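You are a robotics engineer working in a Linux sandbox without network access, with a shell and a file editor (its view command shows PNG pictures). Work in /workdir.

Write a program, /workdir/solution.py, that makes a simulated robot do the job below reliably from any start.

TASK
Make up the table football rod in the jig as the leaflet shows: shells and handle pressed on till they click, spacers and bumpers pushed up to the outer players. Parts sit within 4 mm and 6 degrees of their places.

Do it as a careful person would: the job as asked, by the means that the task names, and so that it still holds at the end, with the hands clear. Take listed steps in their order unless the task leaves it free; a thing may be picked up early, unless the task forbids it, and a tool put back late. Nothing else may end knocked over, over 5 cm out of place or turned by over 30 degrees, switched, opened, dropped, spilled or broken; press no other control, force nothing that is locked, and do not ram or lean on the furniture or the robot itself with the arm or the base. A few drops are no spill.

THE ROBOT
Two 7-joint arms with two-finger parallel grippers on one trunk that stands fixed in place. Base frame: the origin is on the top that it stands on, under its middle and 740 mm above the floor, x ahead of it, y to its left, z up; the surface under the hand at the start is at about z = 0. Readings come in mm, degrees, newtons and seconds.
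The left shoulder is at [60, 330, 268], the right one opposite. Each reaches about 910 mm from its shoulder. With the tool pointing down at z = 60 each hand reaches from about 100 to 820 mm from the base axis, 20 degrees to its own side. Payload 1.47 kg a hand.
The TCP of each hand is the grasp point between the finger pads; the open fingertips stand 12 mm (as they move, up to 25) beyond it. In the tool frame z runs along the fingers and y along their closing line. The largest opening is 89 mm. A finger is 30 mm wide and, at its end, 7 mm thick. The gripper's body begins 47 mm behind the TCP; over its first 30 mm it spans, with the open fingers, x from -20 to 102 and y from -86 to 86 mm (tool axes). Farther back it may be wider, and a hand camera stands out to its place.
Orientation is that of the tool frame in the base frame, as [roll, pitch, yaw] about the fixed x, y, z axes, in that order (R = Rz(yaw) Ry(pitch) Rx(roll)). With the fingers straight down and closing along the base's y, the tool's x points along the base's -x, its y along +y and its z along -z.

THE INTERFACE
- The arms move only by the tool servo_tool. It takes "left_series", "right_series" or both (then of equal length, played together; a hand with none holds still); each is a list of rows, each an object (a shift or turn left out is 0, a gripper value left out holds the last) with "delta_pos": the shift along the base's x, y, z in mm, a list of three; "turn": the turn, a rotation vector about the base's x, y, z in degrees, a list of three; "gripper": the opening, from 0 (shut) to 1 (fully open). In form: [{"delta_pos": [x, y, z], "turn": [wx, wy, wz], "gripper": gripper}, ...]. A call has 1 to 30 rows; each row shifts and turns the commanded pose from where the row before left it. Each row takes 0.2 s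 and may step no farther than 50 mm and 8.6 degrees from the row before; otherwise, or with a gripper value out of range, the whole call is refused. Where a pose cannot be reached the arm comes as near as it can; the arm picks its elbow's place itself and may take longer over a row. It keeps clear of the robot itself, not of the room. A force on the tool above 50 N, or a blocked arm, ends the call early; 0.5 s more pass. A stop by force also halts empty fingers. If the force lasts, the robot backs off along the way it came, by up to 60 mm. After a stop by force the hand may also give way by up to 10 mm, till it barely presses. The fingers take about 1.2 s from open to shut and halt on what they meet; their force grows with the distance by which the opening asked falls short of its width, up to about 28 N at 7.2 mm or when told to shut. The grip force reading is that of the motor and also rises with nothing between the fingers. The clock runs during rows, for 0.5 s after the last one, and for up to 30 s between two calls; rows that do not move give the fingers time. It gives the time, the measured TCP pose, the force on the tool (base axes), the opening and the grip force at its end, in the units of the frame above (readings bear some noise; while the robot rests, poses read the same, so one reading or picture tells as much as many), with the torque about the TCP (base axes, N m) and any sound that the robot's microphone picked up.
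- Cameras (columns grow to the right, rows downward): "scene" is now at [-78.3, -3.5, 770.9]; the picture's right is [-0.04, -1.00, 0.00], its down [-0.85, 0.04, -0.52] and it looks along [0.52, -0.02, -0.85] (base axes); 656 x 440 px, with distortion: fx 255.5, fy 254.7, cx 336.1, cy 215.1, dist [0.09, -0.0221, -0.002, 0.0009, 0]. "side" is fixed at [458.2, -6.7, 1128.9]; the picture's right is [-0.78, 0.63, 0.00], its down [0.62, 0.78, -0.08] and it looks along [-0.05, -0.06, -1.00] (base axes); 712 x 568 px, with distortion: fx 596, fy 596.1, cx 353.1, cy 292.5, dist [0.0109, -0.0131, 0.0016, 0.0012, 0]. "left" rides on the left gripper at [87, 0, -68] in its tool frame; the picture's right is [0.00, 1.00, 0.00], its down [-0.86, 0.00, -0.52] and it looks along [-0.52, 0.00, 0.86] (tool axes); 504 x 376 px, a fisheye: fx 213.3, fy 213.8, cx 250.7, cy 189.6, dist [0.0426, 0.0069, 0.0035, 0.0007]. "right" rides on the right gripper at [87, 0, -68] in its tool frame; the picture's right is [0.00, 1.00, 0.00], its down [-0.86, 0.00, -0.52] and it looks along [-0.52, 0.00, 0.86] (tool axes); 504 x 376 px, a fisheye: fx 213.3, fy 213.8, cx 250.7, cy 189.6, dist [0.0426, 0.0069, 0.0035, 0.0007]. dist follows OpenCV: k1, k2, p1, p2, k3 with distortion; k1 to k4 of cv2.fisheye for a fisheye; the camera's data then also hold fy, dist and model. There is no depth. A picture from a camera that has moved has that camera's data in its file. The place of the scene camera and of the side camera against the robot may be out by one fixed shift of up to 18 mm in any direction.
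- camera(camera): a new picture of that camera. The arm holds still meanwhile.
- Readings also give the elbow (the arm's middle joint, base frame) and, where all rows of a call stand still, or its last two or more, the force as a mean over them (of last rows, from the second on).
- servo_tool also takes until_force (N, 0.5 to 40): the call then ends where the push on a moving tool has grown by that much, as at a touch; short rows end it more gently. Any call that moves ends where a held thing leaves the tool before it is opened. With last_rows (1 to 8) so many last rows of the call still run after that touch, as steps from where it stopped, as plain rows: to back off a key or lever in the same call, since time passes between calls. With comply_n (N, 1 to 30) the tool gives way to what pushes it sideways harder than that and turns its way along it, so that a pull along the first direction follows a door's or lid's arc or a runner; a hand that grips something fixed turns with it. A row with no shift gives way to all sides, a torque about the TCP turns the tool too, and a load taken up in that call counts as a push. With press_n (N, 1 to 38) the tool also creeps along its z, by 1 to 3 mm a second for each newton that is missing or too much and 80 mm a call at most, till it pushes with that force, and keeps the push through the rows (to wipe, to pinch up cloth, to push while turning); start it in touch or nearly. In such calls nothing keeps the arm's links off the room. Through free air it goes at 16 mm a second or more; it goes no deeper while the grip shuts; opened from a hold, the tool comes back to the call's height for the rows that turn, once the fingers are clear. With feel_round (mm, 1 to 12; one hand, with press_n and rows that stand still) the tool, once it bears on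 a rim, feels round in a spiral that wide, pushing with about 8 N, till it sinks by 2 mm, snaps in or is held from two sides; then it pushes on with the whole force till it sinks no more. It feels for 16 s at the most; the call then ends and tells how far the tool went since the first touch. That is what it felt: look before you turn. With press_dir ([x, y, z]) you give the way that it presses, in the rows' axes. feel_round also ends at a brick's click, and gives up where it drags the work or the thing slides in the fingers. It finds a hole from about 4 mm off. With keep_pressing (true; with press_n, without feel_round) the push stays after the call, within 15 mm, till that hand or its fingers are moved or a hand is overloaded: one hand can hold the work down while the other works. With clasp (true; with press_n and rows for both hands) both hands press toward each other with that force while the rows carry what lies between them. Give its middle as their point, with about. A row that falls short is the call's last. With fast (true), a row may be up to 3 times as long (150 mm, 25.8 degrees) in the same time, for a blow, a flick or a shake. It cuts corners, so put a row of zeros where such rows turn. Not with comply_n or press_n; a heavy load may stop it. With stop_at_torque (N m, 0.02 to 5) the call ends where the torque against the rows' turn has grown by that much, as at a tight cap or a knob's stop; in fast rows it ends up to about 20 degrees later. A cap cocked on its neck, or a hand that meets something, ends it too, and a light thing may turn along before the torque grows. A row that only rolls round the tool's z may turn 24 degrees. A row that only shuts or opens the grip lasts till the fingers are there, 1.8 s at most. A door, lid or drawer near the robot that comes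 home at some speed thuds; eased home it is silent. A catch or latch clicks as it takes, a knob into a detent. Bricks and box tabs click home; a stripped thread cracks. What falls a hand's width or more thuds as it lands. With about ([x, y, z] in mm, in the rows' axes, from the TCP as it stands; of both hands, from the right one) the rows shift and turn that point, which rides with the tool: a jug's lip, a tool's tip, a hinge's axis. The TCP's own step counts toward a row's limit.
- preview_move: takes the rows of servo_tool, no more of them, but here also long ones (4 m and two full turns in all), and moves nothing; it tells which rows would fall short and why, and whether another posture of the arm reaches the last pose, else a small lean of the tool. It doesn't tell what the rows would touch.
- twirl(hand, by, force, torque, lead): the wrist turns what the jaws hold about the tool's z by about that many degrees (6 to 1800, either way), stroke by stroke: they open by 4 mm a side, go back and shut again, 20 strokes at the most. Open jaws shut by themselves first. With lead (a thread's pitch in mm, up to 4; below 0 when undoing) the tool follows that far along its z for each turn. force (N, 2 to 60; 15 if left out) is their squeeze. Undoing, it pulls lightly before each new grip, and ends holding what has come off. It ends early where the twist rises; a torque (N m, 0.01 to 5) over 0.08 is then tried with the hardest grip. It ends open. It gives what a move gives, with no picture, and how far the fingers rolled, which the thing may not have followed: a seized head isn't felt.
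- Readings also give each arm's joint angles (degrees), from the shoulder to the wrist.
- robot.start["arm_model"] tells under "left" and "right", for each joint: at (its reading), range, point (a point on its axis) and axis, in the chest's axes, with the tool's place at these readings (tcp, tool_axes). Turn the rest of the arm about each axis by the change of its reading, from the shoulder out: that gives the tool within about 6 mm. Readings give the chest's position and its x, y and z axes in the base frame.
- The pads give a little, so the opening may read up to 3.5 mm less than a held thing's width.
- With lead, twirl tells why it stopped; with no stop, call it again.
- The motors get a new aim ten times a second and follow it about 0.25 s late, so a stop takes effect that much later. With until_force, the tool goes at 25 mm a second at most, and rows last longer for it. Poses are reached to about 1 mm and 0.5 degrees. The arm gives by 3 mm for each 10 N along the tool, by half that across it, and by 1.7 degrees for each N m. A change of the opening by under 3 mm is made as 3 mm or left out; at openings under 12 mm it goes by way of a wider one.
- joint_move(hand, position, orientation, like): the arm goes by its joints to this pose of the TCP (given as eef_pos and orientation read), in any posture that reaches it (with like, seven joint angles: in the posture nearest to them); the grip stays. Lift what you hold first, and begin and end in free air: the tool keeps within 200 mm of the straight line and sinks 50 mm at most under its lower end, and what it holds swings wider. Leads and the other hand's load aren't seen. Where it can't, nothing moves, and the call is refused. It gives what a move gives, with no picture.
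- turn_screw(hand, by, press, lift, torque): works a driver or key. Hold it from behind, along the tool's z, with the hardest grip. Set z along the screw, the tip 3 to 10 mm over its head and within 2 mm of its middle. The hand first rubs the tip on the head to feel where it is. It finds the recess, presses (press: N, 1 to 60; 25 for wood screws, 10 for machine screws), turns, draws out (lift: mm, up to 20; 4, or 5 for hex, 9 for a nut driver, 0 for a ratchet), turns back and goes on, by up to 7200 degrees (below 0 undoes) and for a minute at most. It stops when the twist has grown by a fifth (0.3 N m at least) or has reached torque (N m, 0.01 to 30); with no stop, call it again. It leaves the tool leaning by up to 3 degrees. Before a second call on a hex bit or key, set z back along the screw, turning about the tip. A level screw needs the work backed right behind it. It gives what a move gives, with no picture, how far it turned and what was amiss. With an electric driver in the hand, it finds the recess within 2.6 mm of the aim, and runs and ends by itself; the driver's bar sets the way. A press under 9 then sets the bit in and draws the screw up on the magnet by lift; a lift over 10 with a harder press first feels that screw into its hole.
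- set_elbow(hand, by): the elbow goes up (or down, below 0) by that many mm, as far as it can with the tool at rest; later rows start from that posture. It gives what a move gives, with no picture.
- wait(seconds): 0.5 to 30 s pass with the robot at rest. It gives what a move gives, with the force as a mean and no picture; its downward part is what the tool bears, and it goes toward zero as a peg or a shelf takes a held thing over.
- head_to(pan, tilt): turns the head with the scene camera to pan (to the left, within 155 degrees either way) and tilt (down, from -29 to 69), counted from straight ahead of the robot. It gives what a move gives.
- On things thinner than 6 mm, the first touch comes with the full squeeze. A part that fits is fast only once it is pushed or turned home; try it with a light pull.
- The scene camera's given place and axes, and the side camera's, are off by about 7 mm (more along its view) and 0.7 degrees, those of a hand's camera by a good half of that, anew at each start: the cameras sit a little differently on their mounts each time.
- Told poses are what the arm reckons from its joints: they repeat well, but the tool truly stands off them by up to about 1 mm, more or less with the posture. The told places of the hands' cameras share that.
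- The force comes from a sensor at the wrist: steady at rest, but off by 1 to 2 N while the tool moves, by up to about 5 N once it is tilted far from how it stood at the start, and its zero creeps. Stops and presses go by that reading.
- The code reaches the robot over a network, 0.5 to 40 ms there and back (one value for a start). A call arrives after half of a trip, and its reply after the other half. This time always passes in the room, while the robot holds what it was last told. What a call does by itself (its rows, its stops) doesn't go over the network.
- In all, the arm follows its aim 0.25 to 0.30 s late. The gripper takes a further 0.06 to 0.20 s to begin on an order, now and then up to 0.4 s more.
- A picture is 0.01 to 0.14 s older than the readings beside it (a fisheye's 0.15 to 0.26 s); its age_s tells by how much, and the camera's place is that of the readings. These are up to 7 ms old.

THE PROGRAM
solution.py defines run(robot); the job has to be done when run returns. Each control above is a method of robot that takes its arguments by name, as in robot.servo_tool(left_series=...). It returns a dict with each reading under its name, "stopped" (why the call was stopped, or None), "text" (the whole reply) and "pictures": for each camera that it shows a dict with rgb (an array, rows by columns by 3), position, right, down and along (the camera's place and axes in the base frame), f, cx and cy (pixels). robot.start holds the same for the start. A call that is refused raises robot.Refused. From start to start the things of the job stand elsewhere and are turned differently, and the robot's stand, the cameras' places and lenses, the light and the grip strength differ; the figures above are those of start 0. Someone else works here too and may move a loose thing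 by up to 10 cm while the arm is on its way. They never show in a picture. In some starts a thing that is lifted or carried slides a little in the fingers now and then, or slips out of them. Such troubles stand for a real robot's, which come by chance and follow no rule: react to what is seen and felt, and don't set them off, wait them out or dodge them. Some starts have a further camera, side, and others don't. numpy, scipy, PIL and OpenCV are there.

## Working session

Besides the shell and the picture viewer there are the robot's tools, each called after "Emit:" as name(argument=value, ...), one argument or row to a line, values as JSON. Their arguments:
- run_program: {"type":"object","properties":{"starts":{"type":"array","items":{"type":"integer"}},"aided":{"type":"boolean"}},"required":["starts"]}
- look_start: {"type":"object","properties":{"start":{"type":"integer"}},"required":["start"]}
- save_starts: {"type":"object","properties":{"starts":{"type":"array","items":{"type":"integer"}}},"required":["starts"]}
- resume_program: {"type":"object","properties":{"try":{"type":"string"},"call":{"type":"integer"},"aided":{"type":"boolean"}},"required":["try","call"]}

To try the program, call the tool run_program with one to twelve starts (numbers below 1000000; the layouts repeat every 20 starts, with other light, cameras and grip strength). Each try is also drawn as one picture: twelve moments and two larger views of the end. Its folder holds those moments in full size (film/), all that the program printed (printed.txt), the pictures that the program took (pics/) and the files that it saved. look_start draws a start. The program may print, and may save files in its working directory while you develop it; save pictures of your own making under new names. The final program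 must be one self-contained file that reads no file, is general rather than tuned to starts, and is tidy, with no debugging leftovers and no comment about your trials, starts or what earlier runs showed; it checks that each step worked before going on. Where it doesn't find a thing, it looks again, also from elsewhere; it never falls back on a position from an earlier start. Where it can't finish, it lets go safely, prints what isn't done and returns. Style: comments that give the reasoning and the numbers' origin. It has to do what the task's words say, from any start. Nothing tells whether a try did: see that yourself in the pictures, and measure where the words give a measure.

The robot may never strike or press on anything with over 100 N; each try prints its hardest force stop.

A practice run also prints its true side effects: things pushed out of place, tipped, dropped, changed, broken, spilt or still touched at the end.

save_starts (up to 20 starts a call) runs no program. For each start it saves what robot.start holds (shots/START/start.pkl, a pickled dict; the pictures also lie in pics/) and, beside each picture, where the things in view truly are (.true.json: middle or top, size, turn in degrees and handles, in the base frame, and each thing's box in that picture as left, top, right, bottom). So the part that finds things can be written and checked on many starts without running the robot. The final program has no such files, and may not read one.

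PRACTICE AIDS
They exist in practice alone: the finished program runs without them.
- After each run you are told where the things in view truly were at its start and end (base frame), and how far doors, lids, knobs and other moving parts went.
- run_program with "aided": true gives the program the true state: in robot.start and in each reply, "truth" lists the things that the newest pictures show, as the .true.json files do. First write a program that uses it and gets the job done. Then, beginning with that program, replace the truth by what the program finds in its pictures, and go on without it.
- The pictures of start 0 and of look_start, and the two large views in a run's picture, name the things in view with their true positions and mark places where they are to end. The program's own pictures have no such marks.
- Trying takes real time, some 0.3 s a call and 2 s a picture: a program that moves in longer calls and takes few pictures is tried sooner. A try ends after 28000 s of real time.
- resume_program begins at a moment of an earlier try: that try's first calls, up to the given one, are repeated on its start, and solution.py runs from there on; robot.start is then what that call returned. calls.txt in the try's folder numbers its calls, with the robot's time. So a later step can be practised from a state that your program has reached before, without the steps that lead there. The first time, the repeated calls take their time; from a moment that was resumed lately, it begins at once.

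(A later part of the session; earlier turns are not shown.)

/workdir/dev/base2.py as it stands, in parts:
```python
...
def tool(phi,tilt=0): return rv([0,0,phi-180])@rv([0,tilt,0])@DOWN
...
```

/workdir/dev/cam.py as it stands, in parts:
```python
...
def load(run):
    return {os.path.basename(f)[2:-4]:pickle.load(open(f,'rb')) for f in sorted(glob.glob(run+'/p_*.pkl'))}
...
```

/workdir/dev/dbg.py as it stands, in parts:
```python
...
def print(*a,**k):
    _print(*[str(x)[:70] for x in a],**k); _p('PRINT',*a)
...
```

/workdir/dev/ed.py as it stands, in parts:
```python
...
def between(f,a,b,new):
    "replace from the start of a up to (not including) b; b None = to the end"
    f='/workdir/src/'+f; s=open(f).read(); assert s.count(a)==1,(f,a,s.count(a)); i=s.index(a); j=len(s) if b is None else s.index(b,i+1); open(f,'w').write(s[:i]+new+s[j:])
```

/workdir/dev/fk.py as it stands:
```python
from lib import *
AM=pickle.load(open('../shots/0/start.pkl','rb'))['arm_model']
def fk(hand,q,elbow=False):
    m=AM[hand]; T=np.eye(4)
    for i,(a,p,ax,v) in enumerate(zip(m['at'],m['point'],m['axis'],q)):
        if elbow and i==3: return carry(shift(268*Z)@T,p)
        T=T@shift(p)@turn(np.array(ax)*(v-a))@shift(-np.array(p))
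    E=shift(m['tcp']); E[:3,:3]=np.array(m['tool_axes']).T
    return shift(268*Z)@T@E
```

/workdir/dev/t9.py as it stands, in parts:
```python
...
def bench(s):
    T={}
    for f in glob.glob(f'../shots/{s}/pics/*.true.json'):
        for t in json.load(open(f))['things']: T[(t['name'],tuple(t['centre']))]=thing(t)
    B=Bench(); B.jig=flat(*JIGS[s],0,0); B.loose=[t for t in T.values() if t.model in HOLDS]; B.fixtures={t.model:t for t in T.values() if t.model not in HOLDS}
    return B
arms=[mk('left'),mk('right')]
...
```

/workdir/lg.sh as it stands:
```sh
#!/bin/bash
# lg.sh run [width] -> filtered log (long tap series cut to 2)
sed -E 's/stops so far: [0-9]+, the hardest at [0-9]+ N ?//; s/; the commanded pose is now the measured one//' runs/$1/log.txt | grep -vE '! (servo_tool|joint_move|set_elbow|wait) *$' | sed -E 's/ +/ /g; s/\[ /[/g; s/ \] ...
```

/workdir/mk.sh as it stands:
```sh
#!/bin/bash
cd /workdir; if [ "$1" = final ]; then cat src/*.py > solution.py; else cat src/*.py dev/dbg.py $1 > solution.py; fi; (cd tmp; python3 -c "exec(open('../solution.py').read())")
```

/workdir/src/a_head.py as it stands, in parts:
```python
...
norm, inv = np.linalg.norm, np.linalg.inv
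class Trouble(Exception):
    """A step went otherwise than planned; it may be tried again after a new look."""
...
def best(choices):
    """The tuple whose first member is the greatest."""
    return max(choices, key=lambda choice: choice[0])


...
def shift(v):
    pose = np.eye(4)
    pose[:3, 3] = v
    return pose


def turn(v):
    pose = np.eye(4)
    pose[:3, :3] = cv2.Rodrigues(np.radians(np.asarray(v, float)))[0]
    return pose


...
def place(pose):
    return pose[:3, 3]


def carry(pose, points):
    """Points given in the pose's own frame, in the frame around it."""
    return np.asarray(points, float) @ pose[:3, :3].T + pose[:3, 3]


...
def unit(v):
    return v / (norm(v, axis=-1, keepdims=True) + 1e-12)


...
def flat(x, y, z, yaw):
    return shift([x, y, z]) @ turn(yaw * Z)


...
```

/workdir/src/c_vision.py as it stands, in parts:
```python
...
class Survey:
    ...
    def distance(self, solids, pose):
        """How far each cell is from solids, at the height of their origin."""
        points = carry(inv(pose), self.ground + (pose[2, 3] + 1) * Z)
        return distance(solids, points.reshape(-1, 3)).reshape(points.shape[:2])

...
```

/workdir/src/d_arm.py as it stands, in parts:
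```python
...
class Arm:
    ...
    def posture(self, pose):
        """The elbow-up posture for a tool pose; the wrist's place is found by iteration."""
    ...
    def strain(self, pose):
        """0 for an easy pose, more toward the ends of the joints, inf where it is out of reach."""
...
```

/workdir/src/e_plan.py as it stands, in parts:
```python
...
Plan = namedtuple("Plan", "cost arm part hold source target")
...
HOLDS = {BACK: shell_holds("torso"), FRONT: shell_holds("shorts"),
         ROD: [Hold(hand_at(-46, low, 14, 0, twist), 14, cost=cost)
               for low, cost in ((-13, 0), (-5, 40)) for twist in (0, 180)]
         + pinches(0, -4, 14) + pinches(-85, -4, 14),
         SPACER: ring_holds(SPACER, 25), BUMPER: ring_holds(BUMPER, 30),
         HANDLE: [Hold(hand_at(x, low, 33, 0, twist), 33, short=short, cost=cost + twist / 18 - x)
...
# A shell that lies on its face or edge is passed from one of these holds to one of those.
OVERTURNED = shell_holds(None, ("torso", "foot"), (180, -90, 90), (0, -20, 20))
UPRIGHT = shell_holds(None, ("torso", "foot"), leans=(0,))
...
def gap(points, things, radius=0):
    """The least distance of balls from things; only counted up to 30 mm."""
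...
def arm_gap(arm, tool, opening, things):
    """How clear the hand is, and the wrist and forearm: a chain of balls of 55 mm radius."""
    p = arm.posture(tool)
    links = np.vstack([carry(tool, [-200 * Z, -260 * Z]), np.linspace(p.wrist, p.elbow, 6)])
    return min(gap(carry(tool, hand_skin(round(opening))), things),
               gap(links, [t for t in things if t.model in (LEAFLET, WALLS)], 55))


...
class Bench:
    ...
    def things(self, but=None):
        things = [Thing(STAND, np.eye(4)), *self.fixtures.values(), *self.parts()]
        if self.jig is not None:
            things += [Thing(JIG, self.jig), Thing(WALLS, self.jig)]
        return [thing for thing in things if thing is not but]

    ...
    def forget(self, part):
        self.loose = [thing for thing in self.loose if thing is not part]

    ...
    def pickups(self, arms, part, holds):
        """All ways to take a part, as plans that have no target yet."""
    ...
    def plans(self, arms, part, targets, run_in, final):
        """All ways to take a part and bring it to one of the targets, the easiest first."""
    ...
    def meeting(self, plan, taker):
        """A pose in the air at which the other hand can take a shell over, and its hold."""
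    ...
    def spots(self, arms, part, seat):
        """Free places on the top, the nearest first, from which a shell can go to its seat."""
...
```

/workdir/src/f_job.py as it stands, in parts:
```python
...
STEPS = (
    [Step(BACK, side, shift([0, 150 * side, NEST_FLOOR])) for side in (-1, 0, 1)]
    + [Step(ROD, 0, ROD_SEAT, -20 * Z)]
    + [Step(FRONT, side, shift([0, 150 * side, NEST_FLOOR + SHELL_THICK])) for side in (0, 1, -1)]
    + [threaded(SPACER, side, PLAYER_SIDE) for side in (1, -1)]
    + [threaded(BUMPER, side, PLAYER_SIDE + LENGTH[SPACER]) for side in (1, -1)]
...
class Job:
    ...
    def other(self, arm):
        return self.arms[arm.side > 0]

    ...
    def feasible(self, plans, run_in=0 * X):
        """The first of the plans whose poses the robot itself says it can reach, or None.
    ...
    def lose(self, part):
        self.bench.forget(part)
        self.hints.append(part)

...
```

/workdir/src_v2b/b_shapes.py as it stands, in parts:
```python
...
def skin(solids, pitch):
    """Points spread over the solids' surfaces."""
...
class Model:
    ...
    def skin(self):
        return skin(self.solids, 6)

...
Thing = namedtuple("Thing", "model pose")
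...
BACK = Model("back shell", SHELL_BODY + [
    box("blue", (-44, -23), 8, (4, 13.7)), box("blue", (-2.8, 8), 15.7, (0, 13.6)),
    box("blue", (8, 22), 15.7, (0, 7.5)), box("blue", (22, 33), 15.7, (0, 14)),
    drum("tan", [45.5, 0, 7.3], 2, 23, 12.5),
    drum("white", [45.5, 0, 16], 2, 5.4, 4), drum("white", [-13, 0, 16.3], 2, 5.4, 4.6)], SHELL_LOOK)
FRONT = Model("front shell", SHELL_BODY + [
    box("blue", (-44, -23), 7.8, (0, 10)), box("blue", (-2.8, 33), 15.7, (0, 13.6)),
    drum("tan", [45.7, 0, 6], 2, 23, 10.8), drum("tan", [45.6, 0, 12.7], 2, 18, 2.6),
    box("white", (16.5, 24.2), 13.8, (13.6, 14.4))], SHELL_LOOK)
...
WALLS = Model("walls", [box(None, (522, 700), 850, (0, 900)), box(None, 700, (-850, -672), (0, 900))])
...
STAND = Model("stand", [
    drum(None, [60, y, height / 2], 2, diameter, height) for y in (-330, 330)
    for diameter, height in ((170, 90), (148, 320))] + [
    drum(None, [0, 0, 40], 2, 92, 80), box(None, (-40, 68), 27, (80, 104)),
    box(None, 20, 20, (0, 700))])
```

Emit:
run_program(
  starts=[20,23,25,27,30,37,56,24],
  aided=true,
)

```text
start 20: the program ran to its end; ended at 1109 s after 574 calls; force stops 0; side effects: none; picture: runs/028_start20/film.png
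truly, at the start (base frame, mm): player back shell middle [306.0, 343.0, 10.0], turned -144.0 degrees; player back shell middle [551.0, 305.0, 10.0], turned 172.0 degrees; player back shell middle [246.0, 196.0, 10.0], turned 16.0 degrees; steel rod middle [366.0, -87.0, 30.0], turned -3.0 degrees; nylon spacer middle [438.0, 7.0, 22.0], turned 90.0 degrees; rubber bumper middle [438.0, -48.0, 25.0], turned 90.0 degrees; nylon spacer middle [436.0, -268.0, 22.0], turned 90.0 degrees; rubber bumper middle [435.0, -323.0, 25.0], turned 90.0 degrees; player front shell middle [251.0, -425.0, 7.0], turned 17.0 degrees; player front shell middle [560.0, -392.0, 7.0], turned -102.0 degrees; player front shell middle [392.0, -526.0, 7.0], turned -180.0 degrees; rod handle middle [437.0, -160.0, 27.0], turned -90.0 degrees; leaflet middle [588.0, -62.0, 133.0], turned -87.0 degrees; grooved batten middle [437.0, -158.0, 6.0], turned -90.0 degrees; rod rest middle [367.0, -85.0, 16.0], turned -93.0 degrees
truly, at the end (base frame, mm): player back shell middle [240.0, 59.0, 34.0], turned -90.0 degrees; player back shell middle [241.0, -240.0, 34.0], turned -90.0 degrees; player back shell middle [240.0, -89.0, 34.0], turned -90.0 degrees; steel rod middle [255.0, -122.0, 38.0], turned 0.0 degrees; nylon spacer middle [255.0, 81.0, 37.0], turned -180.0 degrees; rubber bumper middle [438.0, -48.0, 25.0], turned 179.0 degrees; nylon spacer middle [268.0, -350.0, 6.0], turned 43.0 degrees; rubber bumper middle [435.0, -323.0, 25.0], turned -1.0 degrees; player front shell middle [240.0, -89.0, 45.0], turned -90.0 degrees; player front shell middle [240.0, 59.0, 45.0], turned -90.0 degrees; player front shell middle [241.0, -240.0, 45.0], turned -90.0 degrees; rod handle middle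 [436.0, -160.0, 27.0], turned -91.0 degrees
Not done, or not made sure of: the right spacer, the left bumper, the right bumper, the handle.

start 23: the program ran to its end; ended at 1199 s after 643 calls; force stops 0; side effects: none; picture: runs/028_start23/film.png
truly, at the start (base frame, mm): player back shell middle [495.0, 298.0, 10.0], turned -178.0 degrees; player back shell middle [346.0, 311.0, 10.0], turned 141.0 degrees; player back shell middle [219.0, 237.0, 10.0], turned 119.0 degrees; steel rod middle [385.0, -33.0, 30.0], turned -1.0 degrees; nylon spacer middle [507.0, 163.0, 22.0], turned 80.0 degrees; rubber bumper middle [498.0, 109.0, 25.0], turned 80.0 degrees; nylon spacer middle [461.0, -108.0, 22.0], turned 80.0 degrees; rubber bumper middle [452.0, -162.0, 25.0], turned 80.0 degrees; player front shell middle [337.0, -269.0, 7.0], turned 14.0 degrees; player front shell middle [221.0, -355.0, 7.0], turned 61.0 degrees; player front shell middle [528.0, -372.0, 7.0], turned -171.0 degrees; rod handle middle [479.0, -2.0, 27.0], turned -100.0 degrees; rod rest middle [385.0, -31.0, 16.0], turned -91.0 degrees; grooved batten middle [480.0, 0.0, 6.0], turned -100.0 degrees; leaflet middle [650.0, -1.0, 133.0], turned -89.0 degrees
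truly, at the end (base frame, mm): player back shell middle [241.0, -139.0, 34.0], turned -90.0 degrees; player back shell middle [241.0, 159.0, 34.0], turned -90.0 degrees; player back shell middle [241.0, 10.0, 34.0], turned -90.0 degrees; steel rod middle [256.0, -21.0, 38.0], turned 0.0 degrees; nylon spacer middle [255.0, 182.0, 37.0], turned -180.0 degrees; rubber bumper middle [255.0, 201.0, 37.0], turned 180.0 degrees; nylon spacer middle [256.0, -161.0, 37.0], turned 180.0 degrees; rubber bumper middle [256.0, -180.0, 37.0], turned 180.0 degrees; player front shell middle [240.0, -139.0, 45.0], turned -90.0 degrees; player front shell middle [240.0, 10.0, 45.0], turned -90.0 degrees; player front shell middle [240.0, 159.0, 45.0], turned -90.0 degrees; rod handle middle [256.0, -291.0, 38.0], turned -180.0 degrees
The rod is made up.

start 25: the program ran to its end; ended at 1171 s after 495 calls; force stops 0; side effects: none; picture: runs/028_start25/film.png
truly, at the start (base frame, mm): player back shell middle [161.0, 148.0, 10.0], turned -96.0 degrees; player back shell middle [251.0, 360.0, 10.0], turned 51.0 degrees; player back shell middle [290.0, 237.0, 10.0], turned -59.0 degrees; steel rod middle [327.0, -111.0, 30.0], turned 1.0 degrees; nylon spacer middle [391.0, 102.0, 22.0], turned 95.0 degrees; rubber bumper middle [396.0, 47.0, 25.0], turned 95.0 degrees; nylon spacer middle [415.0, -172.0, 22.0], turned 95.0 degrees; rubber bumper middle [420.0, -227.0, 25.0], turned 95.0 degrees; player front shell middle [311.0, -362.0, 7.0], turned -144.0 degrees; player front shell middle [446.0, -503.0, 7.0], turned 146.0 degrees; player front shell middle [223.0, -525.0, 7.0], turned 61.0 degrees; rod handle middle [406.0, -64.0, 27.0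], turned -85.0 degrees; leaflet middle [558.0, -157.0, 133.0], turned -89.0 degrees; grooved batten middle [405.0, -62.0, 6.0], turned -85.0 degrees; rod rest middle [328.0, -109.0, 16.0], turned -89.0 degrees
truly, at the end (base frame, mm): player back shell middle [191.0, -240.0, 34.0], turned -90.0 degrees; player back shell middle [191.0, -89.0, 34.0], turned -90.0 degrees; player back shell middle [191.0, 59.0, 34.0], turned -90.0 degrees; steel rod middle [206.0, -123.0, 38.0], turned 0.0 degrees; nylon spacer middle [391.0, 102.0, 22.0], turned 95.0 degrees; rubber bumper middle [396.0, 47.0, 25.0], turned 95.0 degrees; nylon spacer middle [415.0, -172.0, 22.0], turned 95.0 degrees; rubber bumper middle [420.0, -227.0, 25.0], turned 95.0 degrees; player front shell middle [191.0, 59.0, 45.0], turned -90.0 degrees; player front shell middle [191.0, -89.0, 45.0], turned -90.0 degrees; player front shell middle [231.0, -174.0, 33.0], turned 173.0 degrees; rod handle middle [406.0, -64.0, 27.0], turned -85.0 degrees
Not done, or not made sure of: the right front shell, the left spacer, the right spacer, the left bumper, the right bumper, the handle.

start 27: the program ran to its end; ended at 1367 s after 744 calls; force stops 0; side effects: none; picture: runs/028_start27/film.png
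truly, at the start (base frame, mm): player back shell middle [450.0, 331.0, 10.0], turned -87.0 degrees; player back shell middle [315.0, 190.0, 10.0], turned -89.0 degrees; player back shell middle [194.0, 330.0, 10.0], turned 64.0 degrees; steel rod middle [357.0, -169.0, 30.0], turned 0.0 degrees; nylon spacer middle [420.0, 6.0, 22.0], turned 90.0 degrees; rubber bumper middle [419.0, -49.0, 25.0], turned 90.0 degrees; nylon spacer middle [418.0, -269.0, 22.0], turned 90.0 degrees; rubber bumper middle [418.0, -324.0, 25.0], turned 90.0 degrees; player front shell middle [419.0, -443.0, 7.0], turned -134.0 degrees; player front shell middle [343.0, -643.0, 7.0], turned -142.0 degrees; player front shell middle [292.0, -462.0, 7.0], turned -116.0 degrees; rod handle middle [419.0, -161.0, 27.0], turned -90.0 degrees; grooved batten middle [419.0, -159.0, 6.0], turned -90.0 degrees; rod rest middle [357.0, -167.0, 16.0], turned -90.0 degrees; leaflet middle [610.0, -233.0, 133.0], turned -95.0 degrees
truly, at the end (base frame, mm): player back shell middle [241.0, -239.0, 34.0], turned -90.0 degrees; player back shell middle [241.0, 59.0, 34.0], turned -90.0 degrees; player back shell middle [241.0, -89.0, 34.0], turned -90.0 degrees; steel rod middle [255.0, -123.0, 38.0], turned 0.0 degrees; nylon spacer middle [255.0, 82.0, 37.0], turned -180.0 degrees; rubber bumper middle [255.0, 101.0, 37.0], turned 0.0 degrees; nylon spacer middle [255.0, -261.0, 37.0], turned 180.0 degrees; rubber bumper middle [255.0, -280.0, 37.0], turned 0.0 degrees; player front shell middle [240.0, 59.0, 45.0], turned -90.0 degrees; player front shell middle [241.0, -89.0, 45.0], turned -90.0 degrees; player front shell middle [241.0, -239.0, 45.0], turned -90.0 degrees; rod handle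 middle [255.0, -393.0, 38.0], turned -180.0 degrees
The rod is made up.

start 30: the program ran to its end; ended at 1383 s after 719 calls; force stops 0; side effects: none; picture: runs/028_start30/film.png
truly, at the start (base frame, mm): player back shell middle [202.0, 264.0, 10.0], turned 174.0 degrees; player back shell middle [304.0, 252.0, 10.0], turned -147.0 degrees; player back shell middle [498.0, 135.0, 10.0], turned 75.0 degrees; steel rod middle [333.0, -160.0, 30.0], turned 1.0 degrees; nylon spacer middle [399.0, 18.0, 22.0], turned 92.0 degrees; rubber bumper middle [401.0, -37.0, 25.0], turned 92.0 degrees; nylon spacer middle [408.0, -257.0, 22.0], turned 92.0 degrees; rubber bumper middle [410.0, -312.0, 25.0], turned 92.0 degrees; player front shell middle [275.0, -378.0, 7.0], turned 121.0 degrees; player front shell middle [287.0, -508.0, 7.0], turned -83.0 degrees; player front shell middle [255.0, -653.0, 7.0], turned -121.0 degrees; rod handle middle [405.0, -149.0, 27.0], turned -88.0 degrees; leaflet middle [552.0, -156.0, 133.0], turned -92.0 degrees; grooved batten middle [405.0, -147.0, 6.0], turned -88.0 degrees; rod rest middle [334.0, -157.0, 16.0], turned -89.0 degrees
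truly, at the end (base frame, mm): player back shell middle [191.0, -239.0, 34.0], turned -90.0 degrees; player back shell middle [190.0, 59.0, 34.0], turned -90.0 degrees; player back shell middle [190.0, -89.0, 34.0], turned -90.0 degrees; steel rod middle [205.0, -122.0, 38.0], turned 0.0 degrees; nylon spacer middle [204.0, 82.0, 37.0], turned -180.0 degrees; rubber bumper middle [204.0, 101.0, 37.0], turned -180.0 degrees; nylon spacer middle [205.0, -261.0, 37.0], turned -180.0 degrees; rubber bumper middle [205.0, -280.0, 37.0], turned -180.0 degrees; player front shell middle [189.0, 59.0, 45.0], turned -90.0 degrees; player front shell middle [190.0, -89.0, 45.0], turned -90.0 degrees; player front shell middle [191.0, -239.0, 45.0], turned -90.0 degrees; rod handle middle [206.0, -392.0, 38.0], turned -180.0 degrees
The rod is made up.

start 37: the program ran to its end; ended at 252 s after 170 calls; force stops 0; side effects: none; picture: runs/028_start37/film.png
truly, at the start (base frame, mm): player back shell middle [152.0, 583.0, 10.0], turned 112.0 degrees; player back shell middle [263.0, 477.0, 10.0], turned -164.0 degrees; player back shell middle [407.0, 533.0, 10.0], turned 84.0 degrees; steel rod middle [374.0, 133.0, 30.0], turned -2.0 degrees; nylon spacer middle [456.0, 349.0, 22.0], turned 90.0 degrees; rubber bumper middle [457.0, 294.0, 25.0], turned 90.0 degrees; nylon spacer middle [458.0, 74.0, 22.0], turned 90.0 degrees; rubber bumper middle [458.0, 19.0, 25.0], turned 90.0 degrees; player front shell middle [344.0, -393.0, 7.0], turned 65.0 degrees; player front shell middle [397.0, -185.0, 7.0], turned 12.0 degrees; player front shell middle [224.0, -236.0, 7.0], turned -140.0 degrees; rod handle middle [457.0, 182.0, 27.0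], turned -90.0 degrees; leaflet middle [630.0, 161.0, 133.0], turned -84.0 degrees; rod rest middle [374.0, 136.0, 16.0], turned -92.0 degrees; grooved batten middle [457.0, 184.0, 6.0], turned -90.0 degrees
truly, at the end (base frame, mm): player back shell middle [152.0, 583.0, 10.0], turned 112.0 degrees; player back shell middle [263.0, 477.0, 10.0], turned -164.0 degrees; player back shell middle [407.0, 534.0, 16.0], turned 177.0 degrees; steel rod middle [374.0, 133.0, 30.0], turned -2.0 degrees; nylon spacer middle [456.0, 349.0, 22.0], turned 90.0 degrees; rubber bumper middle [457.0, 294.0, 25.0], turned 90.0 degrees; nylon spacer middle [458.0, 74.0, 22.0], turned 90.0 degrees; rubber bumper middle [458.0, 19.0, 25.0], turned 90.0 degrees; player front shell middle [344.0, -393.0, 7.0], turned 65.0 degrees; player front shell middle [397.0, -185.0, 7.0], turned 12.0 degrees; player front shell middle [224.0, -236.0, 7.0], turned -140.0 degrees; rod handle middle [457.0, 182.0, 27.0], turned -90.0 degrees
Not done, or not made sure of: the right back shell, the middle back shell, the left back shell, the rod, the middle front shell, the left front shell, the right front shell, the left spacer, the right spacer, the left bumper, the right bumper, the handle.

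start 56: the program ran to its end; ended at 3786 s after 1980 calls; force stops 0; side effects: none; picture: runs/028_start56/film.png
truly, at the start (base frame, mm): player back shell middle [394.0, 198.0, 10.0], turned 26.0 degrees; player back shell middle [208.0, 387.0, 10.0], turned 157.0 degrees; player back shell middle [235.0, 242.0, 10.0], turned -96.0 degrees; steel rod middle [273.0, -109.0, 30.0], turned 3.0 degrees; nylon spacer middle [342.0, 42.0, 22.0], turned 94.0 degrees; rubber bumper middle [346.0, -13.0, 25.0], turned 94.0 degrees; nylon spacer middle [361.0, -233.0, 22.0], turned 94.0 degrees; rubber bumper middle [365.0, -288.0, 25.0], turned 94.0 degrees; player front shell middle [274.0, -396.0, 7.0], turned 55.0 degrees; player front shell middle [435.0, -424.0, 7.0], turned 55.0 degrees; player front shell middle [390.0, -592.0, 7.0], turned -151.0 degrees; rod handle middle [353.0, -125.0, 27.0], turned -86.0 degrees; leaflet middle [529.0, -124.0, 133.0], turned -92.0 degrees; grooved batten middle [353.0, -123.0, 6.0], turned -86.0 degrees; rod rest middle [273.0, -106.0, 16.0], turned -87.0 degrees
truly, at the end (base frame, mm): player back shell middle [140.0, -39.0, 34.0], turned -90.0 degrees; player back shell middle [140.0, 109.0, 34.0], turned -90.0 degrees; player back shell middle [141.0, -189.0, 34.0], turned -90.0 degrees; steel rod middle [155.0, -70.0, 38.0], turned 0.0 degrees; nylon spacer middle [155.0, 136.0, 37.0], turned -180.0 degrees; rubber bumper middle [155.0, 155.0, 37.0], turned -180.0 degrees; nylon spacer middle [156.0, -211.0, 37.0], turned 0.0 degrees; rubber bumper middle [156.0, -230.0, 37.0], turned -180.0 degrees; player front shell middle [140.0, 109.0, 45.0], turned -90.0 degrees; player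 front shell middle [140.0, -39.0, 45.0], turned -90.0 degrees; player front shell middle [141.0, -189.0, 45.0], turned -90.0 degrees; rod handle middle [110.0, -434.0, 17.0], turned 178.0 degrees
Not done, or not made sure of: the handle.

start 24: the program ran to its end; ended at 1104 s after 604 calls; force stops 0; side effects: none; picture: runs/028_start24/film.png
truly, at the start (base frame, mm): player back shell middle [520.0, 152.0, 10.0], turned 57.0 degrees; player back shell middle [338.0, 237.0, 10.0], turned 91.0 degrees; player back shell middle [480.0, 273.0, 10.0], turned -84.0 degrees; steel rod middle [355.0, -118.0, 30.0], turned -1.0 degrees; nylon spacer middle [448.0, 58.0, 22.0], turned 92.0 degrees; rubber bumper middle [451.0, 3.0, 25.0], turned 92.0 degrees; nylon spacer middle [459.0, -217.0, 22.0], turned 92.0 degrees; rubber bumper middle [461.0, -272.0, 25.0], turned 92.0 degrees; player front shell middle [266.0, -511.0, 7.0], turned -71.0 degrees; player front shell middle [340.0, -343.0, 7.0], turned -154.0 degrees; player front shell middle [444.0, -572.0, 7.0], turned -123.0 degrees; rod handle middle [455.0, -109.0, 27.0], turned -88.0 degrees; leaflet middle [619.0, -200.0, 133.0], turned -84.0 degrees; grooved batten middle [455.0, -107.0, 6.0], turned -88.0 degrees; rod rest middle [356.0, -115.0, 16.0], turned -91.0 degrees
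truly, at the end (base frame, mm): player back shell middle [241.0, -239.0, 34.0], turned -90.0 degrees; player back shell middle [240.0, 59.0, 34.0], turned -90.0 degrees; player back shell middle [240.0, -89.0, 34.0], turned -90.0 degrees; steel rod middle [255.0, -122.0, 38.0], turned 0.0 degrees; nylon spacer middle [254.0, 82.0, 37.0], turned -180.0 degrees; rubber bumper middle [255.0, 101.0, 37.0], turned 0.0 degrees; nylon spacer middle [255.0, -261.0, 37.0], turned 0.0 degrees; rubber bumper middle [255.0, -280.0, 37.0], turned -180.0 degrees; player front shell middle [241.0, -239.0, 45.0], turned -90.0 degrees; player front shell middle [240.0, -89.0, 45.0], turned -90.0 degrees; player front shell middle [239.0, 59.0, 45.0], turned -90.0 degrees; rod handle middle [256.0, -392.0, 38.0], turned -180.0 degrees
The rod is made up.
```

```bash
cd /workdir; ./mk.sh; for s in 37 25 20; do echo "== $s"; ./lg.sh 028_start$s 330 | tac | sed '/DROP/q' | tac | head -14; done; echo == 56; ./lg.sh 028_start56 130 | grep -E "TAKE|DROP|Setback" | sed -E 's/^c[0-9]+ //; s/ cost.*//' | uniq -c | tail -42 | head -32
```

```text
== 37
c95 DROP back row 0
c99 truth [(array([152., 583., 10]), 112.0, 0), (array([263., 477., 10]), -164.0, 0), (array([407., 534., 16]), 177.0, 90)] hand [393 535 63.3]
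c99 PRINT Setback: dropped on purpose.
c111 STUDY back [26, 27, 28] [406.1 533.7 34.7] -> ba [404.7 524.9 16.3] up [0 1 -0] err [-0.3 0.2 0] 81.2 tilt 90
c113 PRINT Setback: there is no room to pass a from hand to hand.
c117 PRINT Setback: there is no room to pass a from hand to hand.
c120 PRINT Setback: there is no room to pass a from hand to hand.
c123 PRINT Setback: there is no room to pass a from hand to hand.
c126 PRINT Setback: there is no room to pass a from hand to hand.
c129 PRINT Setback: there is no room to pass a from hand to hand.
c132 PRINT Setback: there is no room to pass a from hand to hand.
c135 PRINT Setback: there is no room to pass a from hand to hand.
c138 PRINT Setback: there is no room to pass a from hand to hand.
c141 PRINT Setback: there is no room to pass a from hand to hand.
== 25
c215 DROP front row 18
c219 truth [(array([311., -362., 7]), -144.0, 0), (array([191., -89., 45]), -90.0, 0), (array([231., -174., 34]), 173.0, 27)] hand [190 -116.9 110.4]
c219 PRINT Setback: dropped on purpose.
c229 STUDY front [45, 46, 47] [199.8 -135.5 38] -> fr [228.1 -175.5 26.5] up [0.2 -0.4 0.9] err [0.2 -0.3 -1.1] 4.9 tilt 27
c231 ! set_elbow left hand out of reach, approached as far as the arm can: row 1
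c235 TAKE right front cost 23 w 25.6 [311.5 -361.7 0] tw -55/0 -> [190.3 60 38] tw 0/0
c238 fit <genexpr> front [48] [0.7 0 -0.1 0 0 0.1] share 0.92 pres 0.74 err [-0.9 -0.2 0.1] -0.5 tilt 0
c238 fit <genexpr> front [48] [-2.3 -1 -0.2 0 0 2.1] share 0.92 pres 0.74 err [-0.9 -0.2 0] -0.4 tilt 0
c245 fit see_load front [49] [0.1 0 -0.2 0 0 0.2] share 0.88 pres 0.69 err [0.4 -0.6 -0] -0.0 tilt 0
c247 feel lay r [0 0 -16] -> True went [0 0.3 -10.9] at [168.6 60.1 67] F [-0.1 0.4 0.2] g 26.0
c255 fit inspect front [50, 51] [0.5 0.1 0.9 -0.1 -1.8 0] share 0.85 pres 0.74 err [0.1 -0.1 0.1] -0.0 tilt 1
c263 feel push l [0 0 -13.1] -> True went [0.2 0.7 -6.4] at [206.5 60.8 77.6] F [0 0.3 0] g 0.0
c268 ! servo_tool heard: snap 38
c271 PUSH the left front short 0.7 snapped True tw -45/0 seat-truth err [-0.7 1 0.2] 0.1 tilt 0
== 20
c382 DROP spacer row 6
c386 truth [(array([255., 81., 37]), -180.0, 90), (array([268., -350., 6]), 43.0, 0)] hand [258 -405.5 82.7]
c386 PRINT Setback: dropped on purpose.
c392 ! set_elbow right hand out of reach, approached as far as the arm can: row 1
c399 ! set_elbow right hand out of reach, approached as far as the arm can: row 1
c402 STUDY spacer [65, 66, 67] [254.9 -405.5 38] -> sp [266.7 -348.4 10.8] up [0.7 -0.6 0.4] err [-1.3 1.6 4.8] 29.0 tilt 0
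c402 PRINT Setback: no hand can bring the right spacer to its place.
c409 ! set_elbow right hand out of reach, approached as far as the arm can: row 1
c412 STUDY spacer [68, 69, 70] [266.7 -348.4 10.8] -> sp [268.3 -349.3 6] up [-1 0 0] err [0.3 0.7 0] -43.0 tilt 0
c412 PRINT Setback: no hand can bring the right spacer to its place.
c417 ! set_elbow right hand out of reach, approached as far as the arm can: row 1
c422 ! set_elbow right hand out of reach, approached as far as the arm can: row 1
c423 STUDY spacer [71, 72, 73] [268.3 -349.3 6] -> sp [268.5 -349.1 6] up [-1 0 0] err [0.5 0.9 0] -43.0 tilt 0
c423 PRINT Setback: no hand can bring the right spacer to its place.
== 56
      2 TAKE left back
      1 DROP back row 19
      1 PRINT Setback: dropped on purpose.
      1 TAKE right back
      3 TAKE left back
      2 TAKE right front
      1 TAKE right rod
      3 TAKE right front
      1 PRINT Setback: stopped in row 4 (right hand): the held thing left the tool.
      1 TAKE right front
      1 PRINT Setback: the jaws shut to 0.0 mm, not on the front.
      1 TAKE right front
      1 TAKE left spacer
      1 TAKE right spacer
      1 DROP spacer row 2
      1 PRINT Setback: dropped on purpose.
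      1 TAKE right spacer
      2 TAKE right bumper
      1 DROP bumper row 0
      1 PRINT Setback: dropped on purpose.
      1 TAKE right bumper
      1 TAKE right handle
      1 DROP handle row 9
      1 PRINT Setback: dropped on purpose.
     14 PRINT Setback: a handle is not to be found.
```

```bash
cd /workdir; ./lg.sh 028_start25 330 | sed -n '/^c271 PUSH/,$p' | cut -d' ' -f2- | uniq -c | head; for r in runs/02[2478]_*; do grep -h "heard: snap" $r/log.txt | awk '{printf "%s,", ($NF=="snap"?"t":$NF)}'; echo -n " "; done; echo; grep -l "hand to hand\|w 14 .*shell\|shell.* w 14" runs/*/log.txt;  ./lg.sh 028_start56 200 | grep -B12 "jaws shut to 0.0" | cut -c1-170
```

```text
      1 PUSH the left front short 0.7 snapped True tw -45/0 seat-truth err [-0.7 1 0.2] 0.1 tilt 0
      1 PRINT Setback: no hand can bring the right front to its place.
      3 ! set_elbow right hand out of reach, approached as far as the arm can: row 1
      1 STUDY front [52, 53, 54] [228.1 -175.5 26.5] -> fr [227.5 -175.3 27.2] up [0.2 -0.4 0.9] err [-0.7 0 0.6] 5.3 tilt 25
      1 PRINT Setback: no hand can bring the right front to its place.
      3 ! set_elbow right hand out of reach, approached as far as the arm can: row 1
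      1 STUDY front [55, 56, 57] [227.5 -175.3 27.2] -> fr [227.4 -175.2 27.1] up [0.2 -0.4 0.9] err [-0.7 0.1 0.5] 5.2 tilt 25
      1 PRINT Setback: no hand can bring the right front to its place.
      1 STUDY front [58, 59, 60] [227.4 -175.2 27.1] -> fr [228.1 -175.2 26.4] up [0.2 -0.4 0.9] err [0 0.1 -0.1] 5.1 tilt 25
      1 PRINT Setback: no hand can bring the right front to its place.
24,31,31,31, 24,31,38,24, 18,38,38,24, 38,18,31,18, 38,38,24,31, 31,31,18,18, 31,38,38,24, 18,24,31,31, 24,31,38,31, 24,31,38,24, 31,31,31,24, 31,38,24,24, 24,24,18, 24,31,31,18, 38,38,24, 38,18,31, 38,38,31, 31,38,31,24,  24,31,38,24, 31,31,31,24, 24,24,t, 24,18,31,24, 24,31,31,18, 24,31,31,24, 38,31,24,24, 18,24,18,24,  31,18,31,31, 24,31,24,18, 12,18,24,24, 31,31,12,31, 24,24,24,38, 24,31,24,31, 24,18,24, 24,31,38,24, 24,24,24,18, 38,38, 38,31,31,31, 38,24,12,31,  18,31,18, 
runs/024_start25/log.txt
runs/028_start37/log.txt
c359 ! set_elbow left hand out of reach, approached as far as the arm can: row 1
c362 TAKE right front cost 75 w 25.6 [391.8 -551.1 0] tw -45/24 -> [139.7 -190.1 38] tw -0/24
c365 fit <genexpr> front [56] [3.1 0.2 0.1 -0.1 0 1.1] share 0.75 pres 0.60 err [0 0.6 0.3] 0.3 tilt 0
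c365 fit <genexpr> front [56] [0.3 -1.1 0.2 -0.1 0 1.8] share 0.75 pres 0.60 err [0 0.6 0.4] 0.2 tilt 0
c370 ! servo_tool stopped in row 4 (right hand): the held thing left the tool
c370 openings 0.0 0.0
c370 PRINT Setback: stopped in row 4 (right hand): the held thing left the tool.
c373 ! set_elbow right hand out of reach, approached as far as the arm can: row 1
c381 STUDY front [57, 58, 59] [383.4 -502.8 38] -> fr [388.8 -549 -0.3] up [0 0.1 1] err [0.6 -0.3 -0.1] 0.3 tilt 0
c384 TAKE right front cost 74 w 25.6 [388.8 -549 0] tw -25/24 -> [139.7 -190.1 38] tw -0/24
c387 fit <genexpr> front [60] [2.6 -5.5 0 0 0.1 5.8] share 0.73 pres 0.59 err [43.1 31.5 0.2] -2.2 tilt 0
c387 fit <genexpr> front [60] [0.2 -3.6 0 0 0.1 1.9] share 0.73 pres 0.59 err [43.1 31.5 0.2] -2.1 tilt 0
c391 PRINT Setback: the jaws shut to 0.0 mm, not on the front.
```

```bash
cd /workdir/dev; ../lg.sh 024_start25 2>/dev/null | head -0; (cd ..; ./lg.sh 024_start25 170 | grep -B3 -A8 "front.* w 14" | head -14); cat > r3.py <<'E'
from t9 import *
for s in (0,15,17):
    B=bench(s); o=[]
    for g in (0,1):
        for h in OVERTURNED:
            try:
                p,th=B.meeting(Plan(0,arms[g],None,h,None,None),arms[1-g]); o.append('%.0f'%(arms[g].strain(p@h.tool)+arms[1-g].strain(p@th.tool)))
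            except Trouble: o.append('-')
        o.append('|')
    print(s,*o)
E
python3 r3.py; cd ..; for r in runs/02[1278]_*; do grep -A6 "! servo_tool.*left the tool" $r/log.txt | grep -E "STUDY" | sed -E 's/.*STUDY (..)[^[]*\[[^]]*\]/\1/; s/ +/ /g; s/err.*tilt/t/' ; done
```

```text
c258 truth [(array([311., -362., 7]), -144.0, 0), (array([190., -89., 45]), -90.0, 0), (array([234., -169., 33]), 101.0, 90)] hand [190.3 -116.3 110.1]
c258 PRINT Setback: dropped on purpose.
c269 STUDY front [46, 47, 48] [200.3 -135.5 38] -> fr [227.8 -170.4 33.3] up [0.2 -1 0] err [0.9 0 0.5] 89.9 tilt 90
c273 TAKE left front cost 27 w 14 [227.8 -170.4 33.3] tw -79/10
c277 fit locate front [49] [-0.5 0 0.3 -0.2 -0.2 -0] share 0.82 pres 0.61 err [1.1 0.6 0.3] -89.8 tilt 90
c282 feel take l [20 0 0] -> False went [19.8 0 0.2] at [257 -182.3 62.5] F [-0.2 0.1 -0.6] g 14.0
c286 fit see_load front [50] [0.3 -0.2 0.2 0 0.7 0] share 0.83 pres 0.53 err [0.2 0.4 0.7] -0.1 tilt 46
c290 feel turn_over r [-0.2 17.7 -17.7] -> False went [0.8 18.4 -17.6] at [385.7 -18.5 330] F [0.1 0.4 0.3] g 37.3
c297 feel set_down r [0 0 -30] -> True went [1 0.9 -25.6] at [259.4 171.2 27.1] F [-0.1 -0.2 1.6] g 23.9
c304 TAKE left front cost 16 w 25.6 [290.9 137.8 0] tw -45/0 -> [190.4 60 38] tw 0/0
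c307 fit locate front [51] [-1.4 -0.6 0.1 0 0.1 2.3] share 0.98 pres 0.73 err [-0.2 -0.4 0.3] -0.0 tilt 0
c315 fit see_load front [52] [-0.2 0 -0.7 0 0.1 0] share 0.85 pres 0.68 err [0.3 0.1 -0.1] -0.1 tilt 0
0 0 0 0 0 0 0 0 inf 0 0 0 inf 7 0 inf 0 0 0 0 0 0 0 0 0 0 4 0 0 0 inf inf 0 inf 0 0 0 | 0 0 0 0 0 0 7 0 inf 0 0 0 0 inf 0 0 0 inf 0 0 0 0 0 0 inf 0 inf 0 0 0 0 4 0 0 0 inf |
15 0 0 0 0 0 0 0 inf 0 0 0 inf 7 0 inf 0 0 0 0 0 0 0 0 0 0 4 0 0 0 inf inf 0 inf 0 0 0 | 0 0 0 0 0 0 7 0 inf 0 0 0 0 inf 0 0 0 inf 0 0 0 0 0 0 inf 0 inf 0 0 0 0 4 0 0 0 inf |
17 0 0 0 0 0 0 - - - - - - inf 0 inf 0 0 0 0 0 0 0 0 0 0 8 0 0 0 inf inf 0 inf 0 inf 0 | 0 0 0 0 0 0 inf 0 inf 0 - - 0 inf - - 0 inf 0 0 0 0 0 0 inf 0 inf 0 inf 0 - - - - 0 inf |
ba [497.7 339.3 34.3] -> [496.7 339.2 13.7] up [-0. -0.1 -1. ] t 0
fr [ 392.2 -551.6 35.8] -> [ 393.2 -552.5 0. ] up [0. 0. 1.] t 0
fr [ 490.8 -448.1 25.6] -> fr [ 492.2 -444.8 0.3] up [0. 0. 1.] t 0
fr [ 424.7 -558.4 35.5] -> fr [ 425.3 -563. 0.2] up [ 0. -0. 1.] t 0
fr [ 304.1 -264.5 38. ] -> fr [ 319.2 -308.5 -0.4] up [0. 0. 1.] t 0
fr [ 559.9 -392.1 35.3] -> fr [ 558.6 -392.3 -0.1] up [ 0. -0. 1.] t 0
fr [ 391.9 -526.4 34.6] -> fr [ 395.5 -522.2 -0.2] up [0. 0. 1.] t 0
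fr [ 391. -551. 24.9] -> fr [ 388.7 -549.7 -0.1] up [0. 0. 1.] t 0
fr [ 392. -585.1 35.3] -> fr [ 393.2 -585.6 0. ] up [0. 0.1 1. ] t 0
ba [150.7 582.7 35.3] -> ba [154.1 581.7 -0.4] up [-0. 0. 1.] t 0
ba [167.6 533.3 38. ] -> None t 179
ba [134.7 627.2 0. ] -> ba [136. 625.3 18.4] up [-0. 0. -1.] t 179
sp [405.9 27.7 38. ] -> None t 90
sp [429.8 417.4 12.5] -> sp [430.5 419.8 12.8] up [-0. 0. 1.] t 90
ba [208.8 386.7 34.5] -> ba [210. 390.5 -0.1] up [0. 0. 1.] t 0
fr [ 248. -591.6 38. ] -> fr [ 247.9 -653.3 0.1] up [0. 0. 1.] t 0
fr [ 383.4 -502.8 38. ] -> fr [ 388.8 -549. -0.3] up [0. 0.1 1. ] t 0
```

```bash
cd /workdir/dev; cat > _e.py <<'E'
from ed import *
between('e_plan.py','    def meeting(self','    def allot','''    def meeting(self, plan, taker):
        """A pose in the air at which the other hand can take a shell over, and its hold; or None."""
        ways = []
        for x, y, yaw, roll, hold in product(
                (300, 340, 380), (0, -70, 70), (0, 180), range(0, 360, 45), UPRIGHT):
            pose = flat(x, y, 310, yaw) @ turn(roll * X)
            hands = [(plan.arm, pose @ plan.hold.tool), (taker, pose @ hold.tool)]
            # Each hand comes from its own side, not from below, and has its own end of the shell.
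            if abs(hold.tool[0, 3] - plan.hold.tool[0, 3]) > 30 and all(
                    arm.side * tool[1, 2] < -0.6 and tool[2, 2] < 0.1 and arm.strain(tool) < 20
                    and arm_gap(arm, tool, 50, self.things()) > 25 for arm, tool in hands):
                effort = sum(40 * arm.strain(tool) + abs(arm.posture(tool).roll) for arm, tool in hands)
                ways.append((x - abs(y) - effort, pose, hold))
        return best(ways)[1:] if ways else None

''')
between('f_job.py','''        plan = self.feasible(sorted(self.bench.pickups''','''        if not plan:
            self.lose(part)
            raise Trouble(f"no hand can get at an over''','''        plans = sorted(self.bench.pickups(self.arms, part, OVERTURNED), key=lambda plan: plan.cost)
        plan = self.feasible(plan for plan in plans if self.bench.meeting(plan, self.other(plan.arm)))
''')
E
python3 _e.py; cat > r4.py <<'E'
# planner on fallen shells
from t9 import *
from multiprocessing import Pool
def settle(m,x,y,yaw,roll,things,rng):
    pts=skin(m.solids,5)-[5,0,7]; th=[t for t in things if t.model not in (STAND,WALLS) and distance(t.model.solids,carry(inv(t.pose),[[x,y,15]]))[0]<90]
    def height(a):
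        R=flat(x,y,0,yaw)@turn(a[1]*Y)@turn((roll+a[0])*X); P=carry(R,pts); z=-P[:,2].min()
        while th and gap(P+z*Z,th)<-0.3 and z<80: z+=1
        return z,shift(z*Z)@R@shift([-5,0,-7])
    a=np.zeros(2); z,p=height(a)
    for i in range(50 if z>17 or (z>12.5 and roll%180==0) else 0):
        b=a+rng.normal(size=2)*[6,5]; zz,pp=height(b)
        if zz<z: a,z,p=b,zz,pp
    return p
def scene(k):
    rng=np.random.default_rng(k); s=int(rng.integers(20)); B=bench(s); i=[0,1,2,3,4,5,6][k%7]; m=BACK if i<3 else FRONT; st=STEPS[max(i,4) if i>2 else i]
    for x in STEPS[:i]:
        B.placed[x]=Thing(x.model,B.jig@x.seat); c=[t for t in B.loose if t.model is x.model]; B.forget(c[rng.integers(len(c))])
    c=[t for t in B.loose if t.model is m]; old=c[rng.integers(len(c))]; B.forget(old)
    roll=rng.choice([0,0,180,180,90,-90])
    while 1:
        x,y=place(old.pose)[:2]+unit((place(B.jig)-place(old.pose))[:2])*rng.uniform(0,60)+rng.normal(size=2)*35
        if norm([x-60,abs(y)-330])>120: break
    part=Thing(m,settle(m,x,y,rng.uniform(0,360),roll,B.things(),rng)); B.loose.append(part)
    return s,B,part,st
def one(k):
    s,B,part,st=scene(k); m,p=part
    return solve(B,part,st),'L%d %s %s up %s %s'%(s,m.name[:2],place(p).round(),p[2,:3].round(1),[t.model.name for t in B.things(part) if gap(carry(p,m.skin),[t])<15])
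def solve(B,part,st):
    seat=B.jig@st.seat
    if part.pose[2,2]<.7:
        P=sorted(B.pickups(arms,part,OVERTURNED),key=lambda p:p.cost)
        if not P: return 'no over'
        return 'over' if any(B.meeting(p,arms[p.arm.side>0]) for p in P) else 'no meet'
    if B.plans(arms,part,[seat],st.run_in,True): return 'direct'
    if not next(B.pickups(arms,part,HOLDS[part.model]),None): return 'no pick'
    return 'aside' if B.plans(arms,part,list(islice(B.spots(arms,part,seat),32)),-20*Z,False) else 'no place'
if __name__=='__main__':
    K=range(int(sys.argv[1])) if len(sys.argv)==2 else list(map(int,sys.argv[1:]))
    with Pool(2) as P: O=P.map(one,K)
    import collections; print(collections.Counter(o[0] for o in O).most_common())
    for k,o in zip(K,O):
        if o[0][:2]=='no': print(k,*o)
E
time python3 r4.py 210
```

```text
[('over', 133), ('direct', 64), ('no over', 8), ('aside', 3), ('no pick', 2)]
11 no over L2 fr [ 210. -343.   14.] up [ 0.  0. -1.] ['stand']
28 no pick L13 ba [312. 196.   7.] up [0.  0.4 0.9] ['rod', 'jig']
47 no over L1 fr [ 239. -362.   14.] up [ 0.  0. -1.] []
91 no over L14 ba [168. 393.  19.] up [ 0.  0. -1.] []
107 no over L2 ba [337. 232.  19.] up [ 0.  0. -1.] ['rod']
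117 no over L2 fr [ 216. -316.   14.] up [ 0.  0. -1.] []
127 no over L10 ba [474.  61.  16.] up [0.  1.  0.2] ['leaflet', 'batten']
150 no pick L10 fr [ 223. -698.    0.] up [0. 0. 1.] ['walls']
160 no over L1 fr [ 232. -675.   14.] up [ 0.  0. -1.] []
207 no over L2 fr [ 191. -259.   42.] up [0.6 0.7 0.4] ['back shell', 'rod', 'jig']
real	0m49.150s
user	1m35.405s
sys	0m0.133s
```

```bash
cd /workdir/dev; sed -i 's/(180, -90, 90), (0, -20, 20))/(180, -90, 90))/' ../src/e_plan.py; python3 r4.py 11 28 47 91 107 117 127 150 160 207; time python3 r4.py $(seq 210 520)
```

```text
[('no over', 6), ('no pick', 2), ('over', 2)]
11 no over L2 fr [ 210. -343.   14.] up [ 0.  0. -1.] ['stand']
28 no pick L13 ba [312. 196.   7.] up [0.  0.4 0.9] ['rod', 'jig']
47 no over L1 fr [ 239. -362.   14.] up [ 0.  0. -1.] []
107 no over L2 ba [337. 232.  19.] up [ 0.  0. -1.] ['rod']
117 no over L2 fr [ 216. -316.   14.] up [ 0.  0. -1.] []
127 no over L10 ba [474.  61.  16.] up [0.  1.  0.2] ['leaflet', 'batten']
150 no pick L10 fr [ 223. -698.    0.] up [0. 0. 1.] ['walls']
207 no over L2 fr [ 191. -259.   42.] up [0.6 0.7 0.4] ['back shell', 'rod', 'jig']
[('over', 194), ('direct', 99), ('aside', 9), ('no over', 5), ('no pick', 3), ('no meet', 1)]
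229 no pick L10 fr [ 287. -301.   17.] up [0.2 0.3 0.9] ['rod rest', 'back shell', 'jig']
232 no meet L12 ba [425. 158.  20.] up [-0.1  1.  -0. ] ['batten', 'spacer', 'bumper']
260 no over L18 ba [591. 119.  16.] up [0. 1. 0.] ['leaflet']
379 no over L13 ba [359. 203.  25.] up [-0.1 -0.6 -0.8] ['rod', 'jig']
395 no over L9 fr [ 275. -338.   14.] up [ 0.  0. -1.] ['jig']
440 no over L2 fr [ 210. -334.   14.] up [ 0.  0. -1.] []
462 no pick L13 ba [267. 199.   7.] up [-0.1  0.3  1. ] ['jig']
475 no pick L8 fr [ 423. -344.   10.] up [ 0.1 -0.5  0.9] ['batten', 'bumper']
487 no over L11 fr [ 227. -337.   14.] up [ 0.  0. -1.] []
real	1m38.224s
user	2m53.078s
sys	0m0.110s
```

```bash
cd /workdir; for r in runs/027_start{38,40,55,57,76} runs/028_*; do echo "$r jm $(grep -c joint_move $r/calls.txt) se $(grep -c set_elbow $r/calls.txt) short $(grep -c '! servo_tool.*short by' $r/log.txt) pv $(grep -c '! preview_move' $r/log.txt)"; done; grep -h "! set_elbow" runs/028*/log.txt | cut -d' ' -f3- | sed -E 's/ +/ /g; s/[0-9]+/N/g' | sort | uniq -c; cd dev; python3 - <<'E'
from t9 import *
from fk import fk
for g in ('027_start[457][057]','028_start2*'):
    E=[]
    for f in glob.glob('../runs/%s/v_*.pkl'%g):
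        d=pickle.load(open(f,'rb')); a=arms[d['hand']=='right']; p=a.posture(d['pose'])
        if p.stretch>135: E.append(norm(fk(d['hand'],d['joints'],True)-p.elbow))
    print(g,len(E),np.percentile(E,[25,50,75,90,99,100]))
E
```

```text
runs/027_start38 jm 56 se 0 short 0 pv 0
runs/027_start40 jm 38 se 0 short 0 pv 0
runs/027_start55 jm 73 se 0 short 0 pv 0
runs/027_start57 jm 83 se 0 short 0 pv 0
runs/027_start76 jm 104 se 1 short 0 pv 7
runs/028_start20 jm 1 se 41 short 0 pv 0
runs/028_start23 jm 1 se 20 short 0 pv 0
runs/028_start24 jm 2 se 24 short 0 pv 0
runs/028_start25 jm 2 se 45 short 0 pv 0
runs/028_start27 jm 0 se 21 short 0 pv 0
runs/028_start30 jm 1 se 32 short 0 pv 0
runs/028_start37 jm 1 se 11 short 0 pv 0
runs/028_start56 jm 4 se 206 short 0 pv 12
    132  ! set_elbow left hand out of reach, approached as far as the arm can: row N
    268  ! set_elbow right hand out of reach, approached as far as the arm can: row N
027_start[457][057] 413 [ 10.43  21.82  34.83  44.4  165.73 206.1 ]
028_start2* 508 [ 6.78 20.06 35.41 49.83 68.49 76.24]
```

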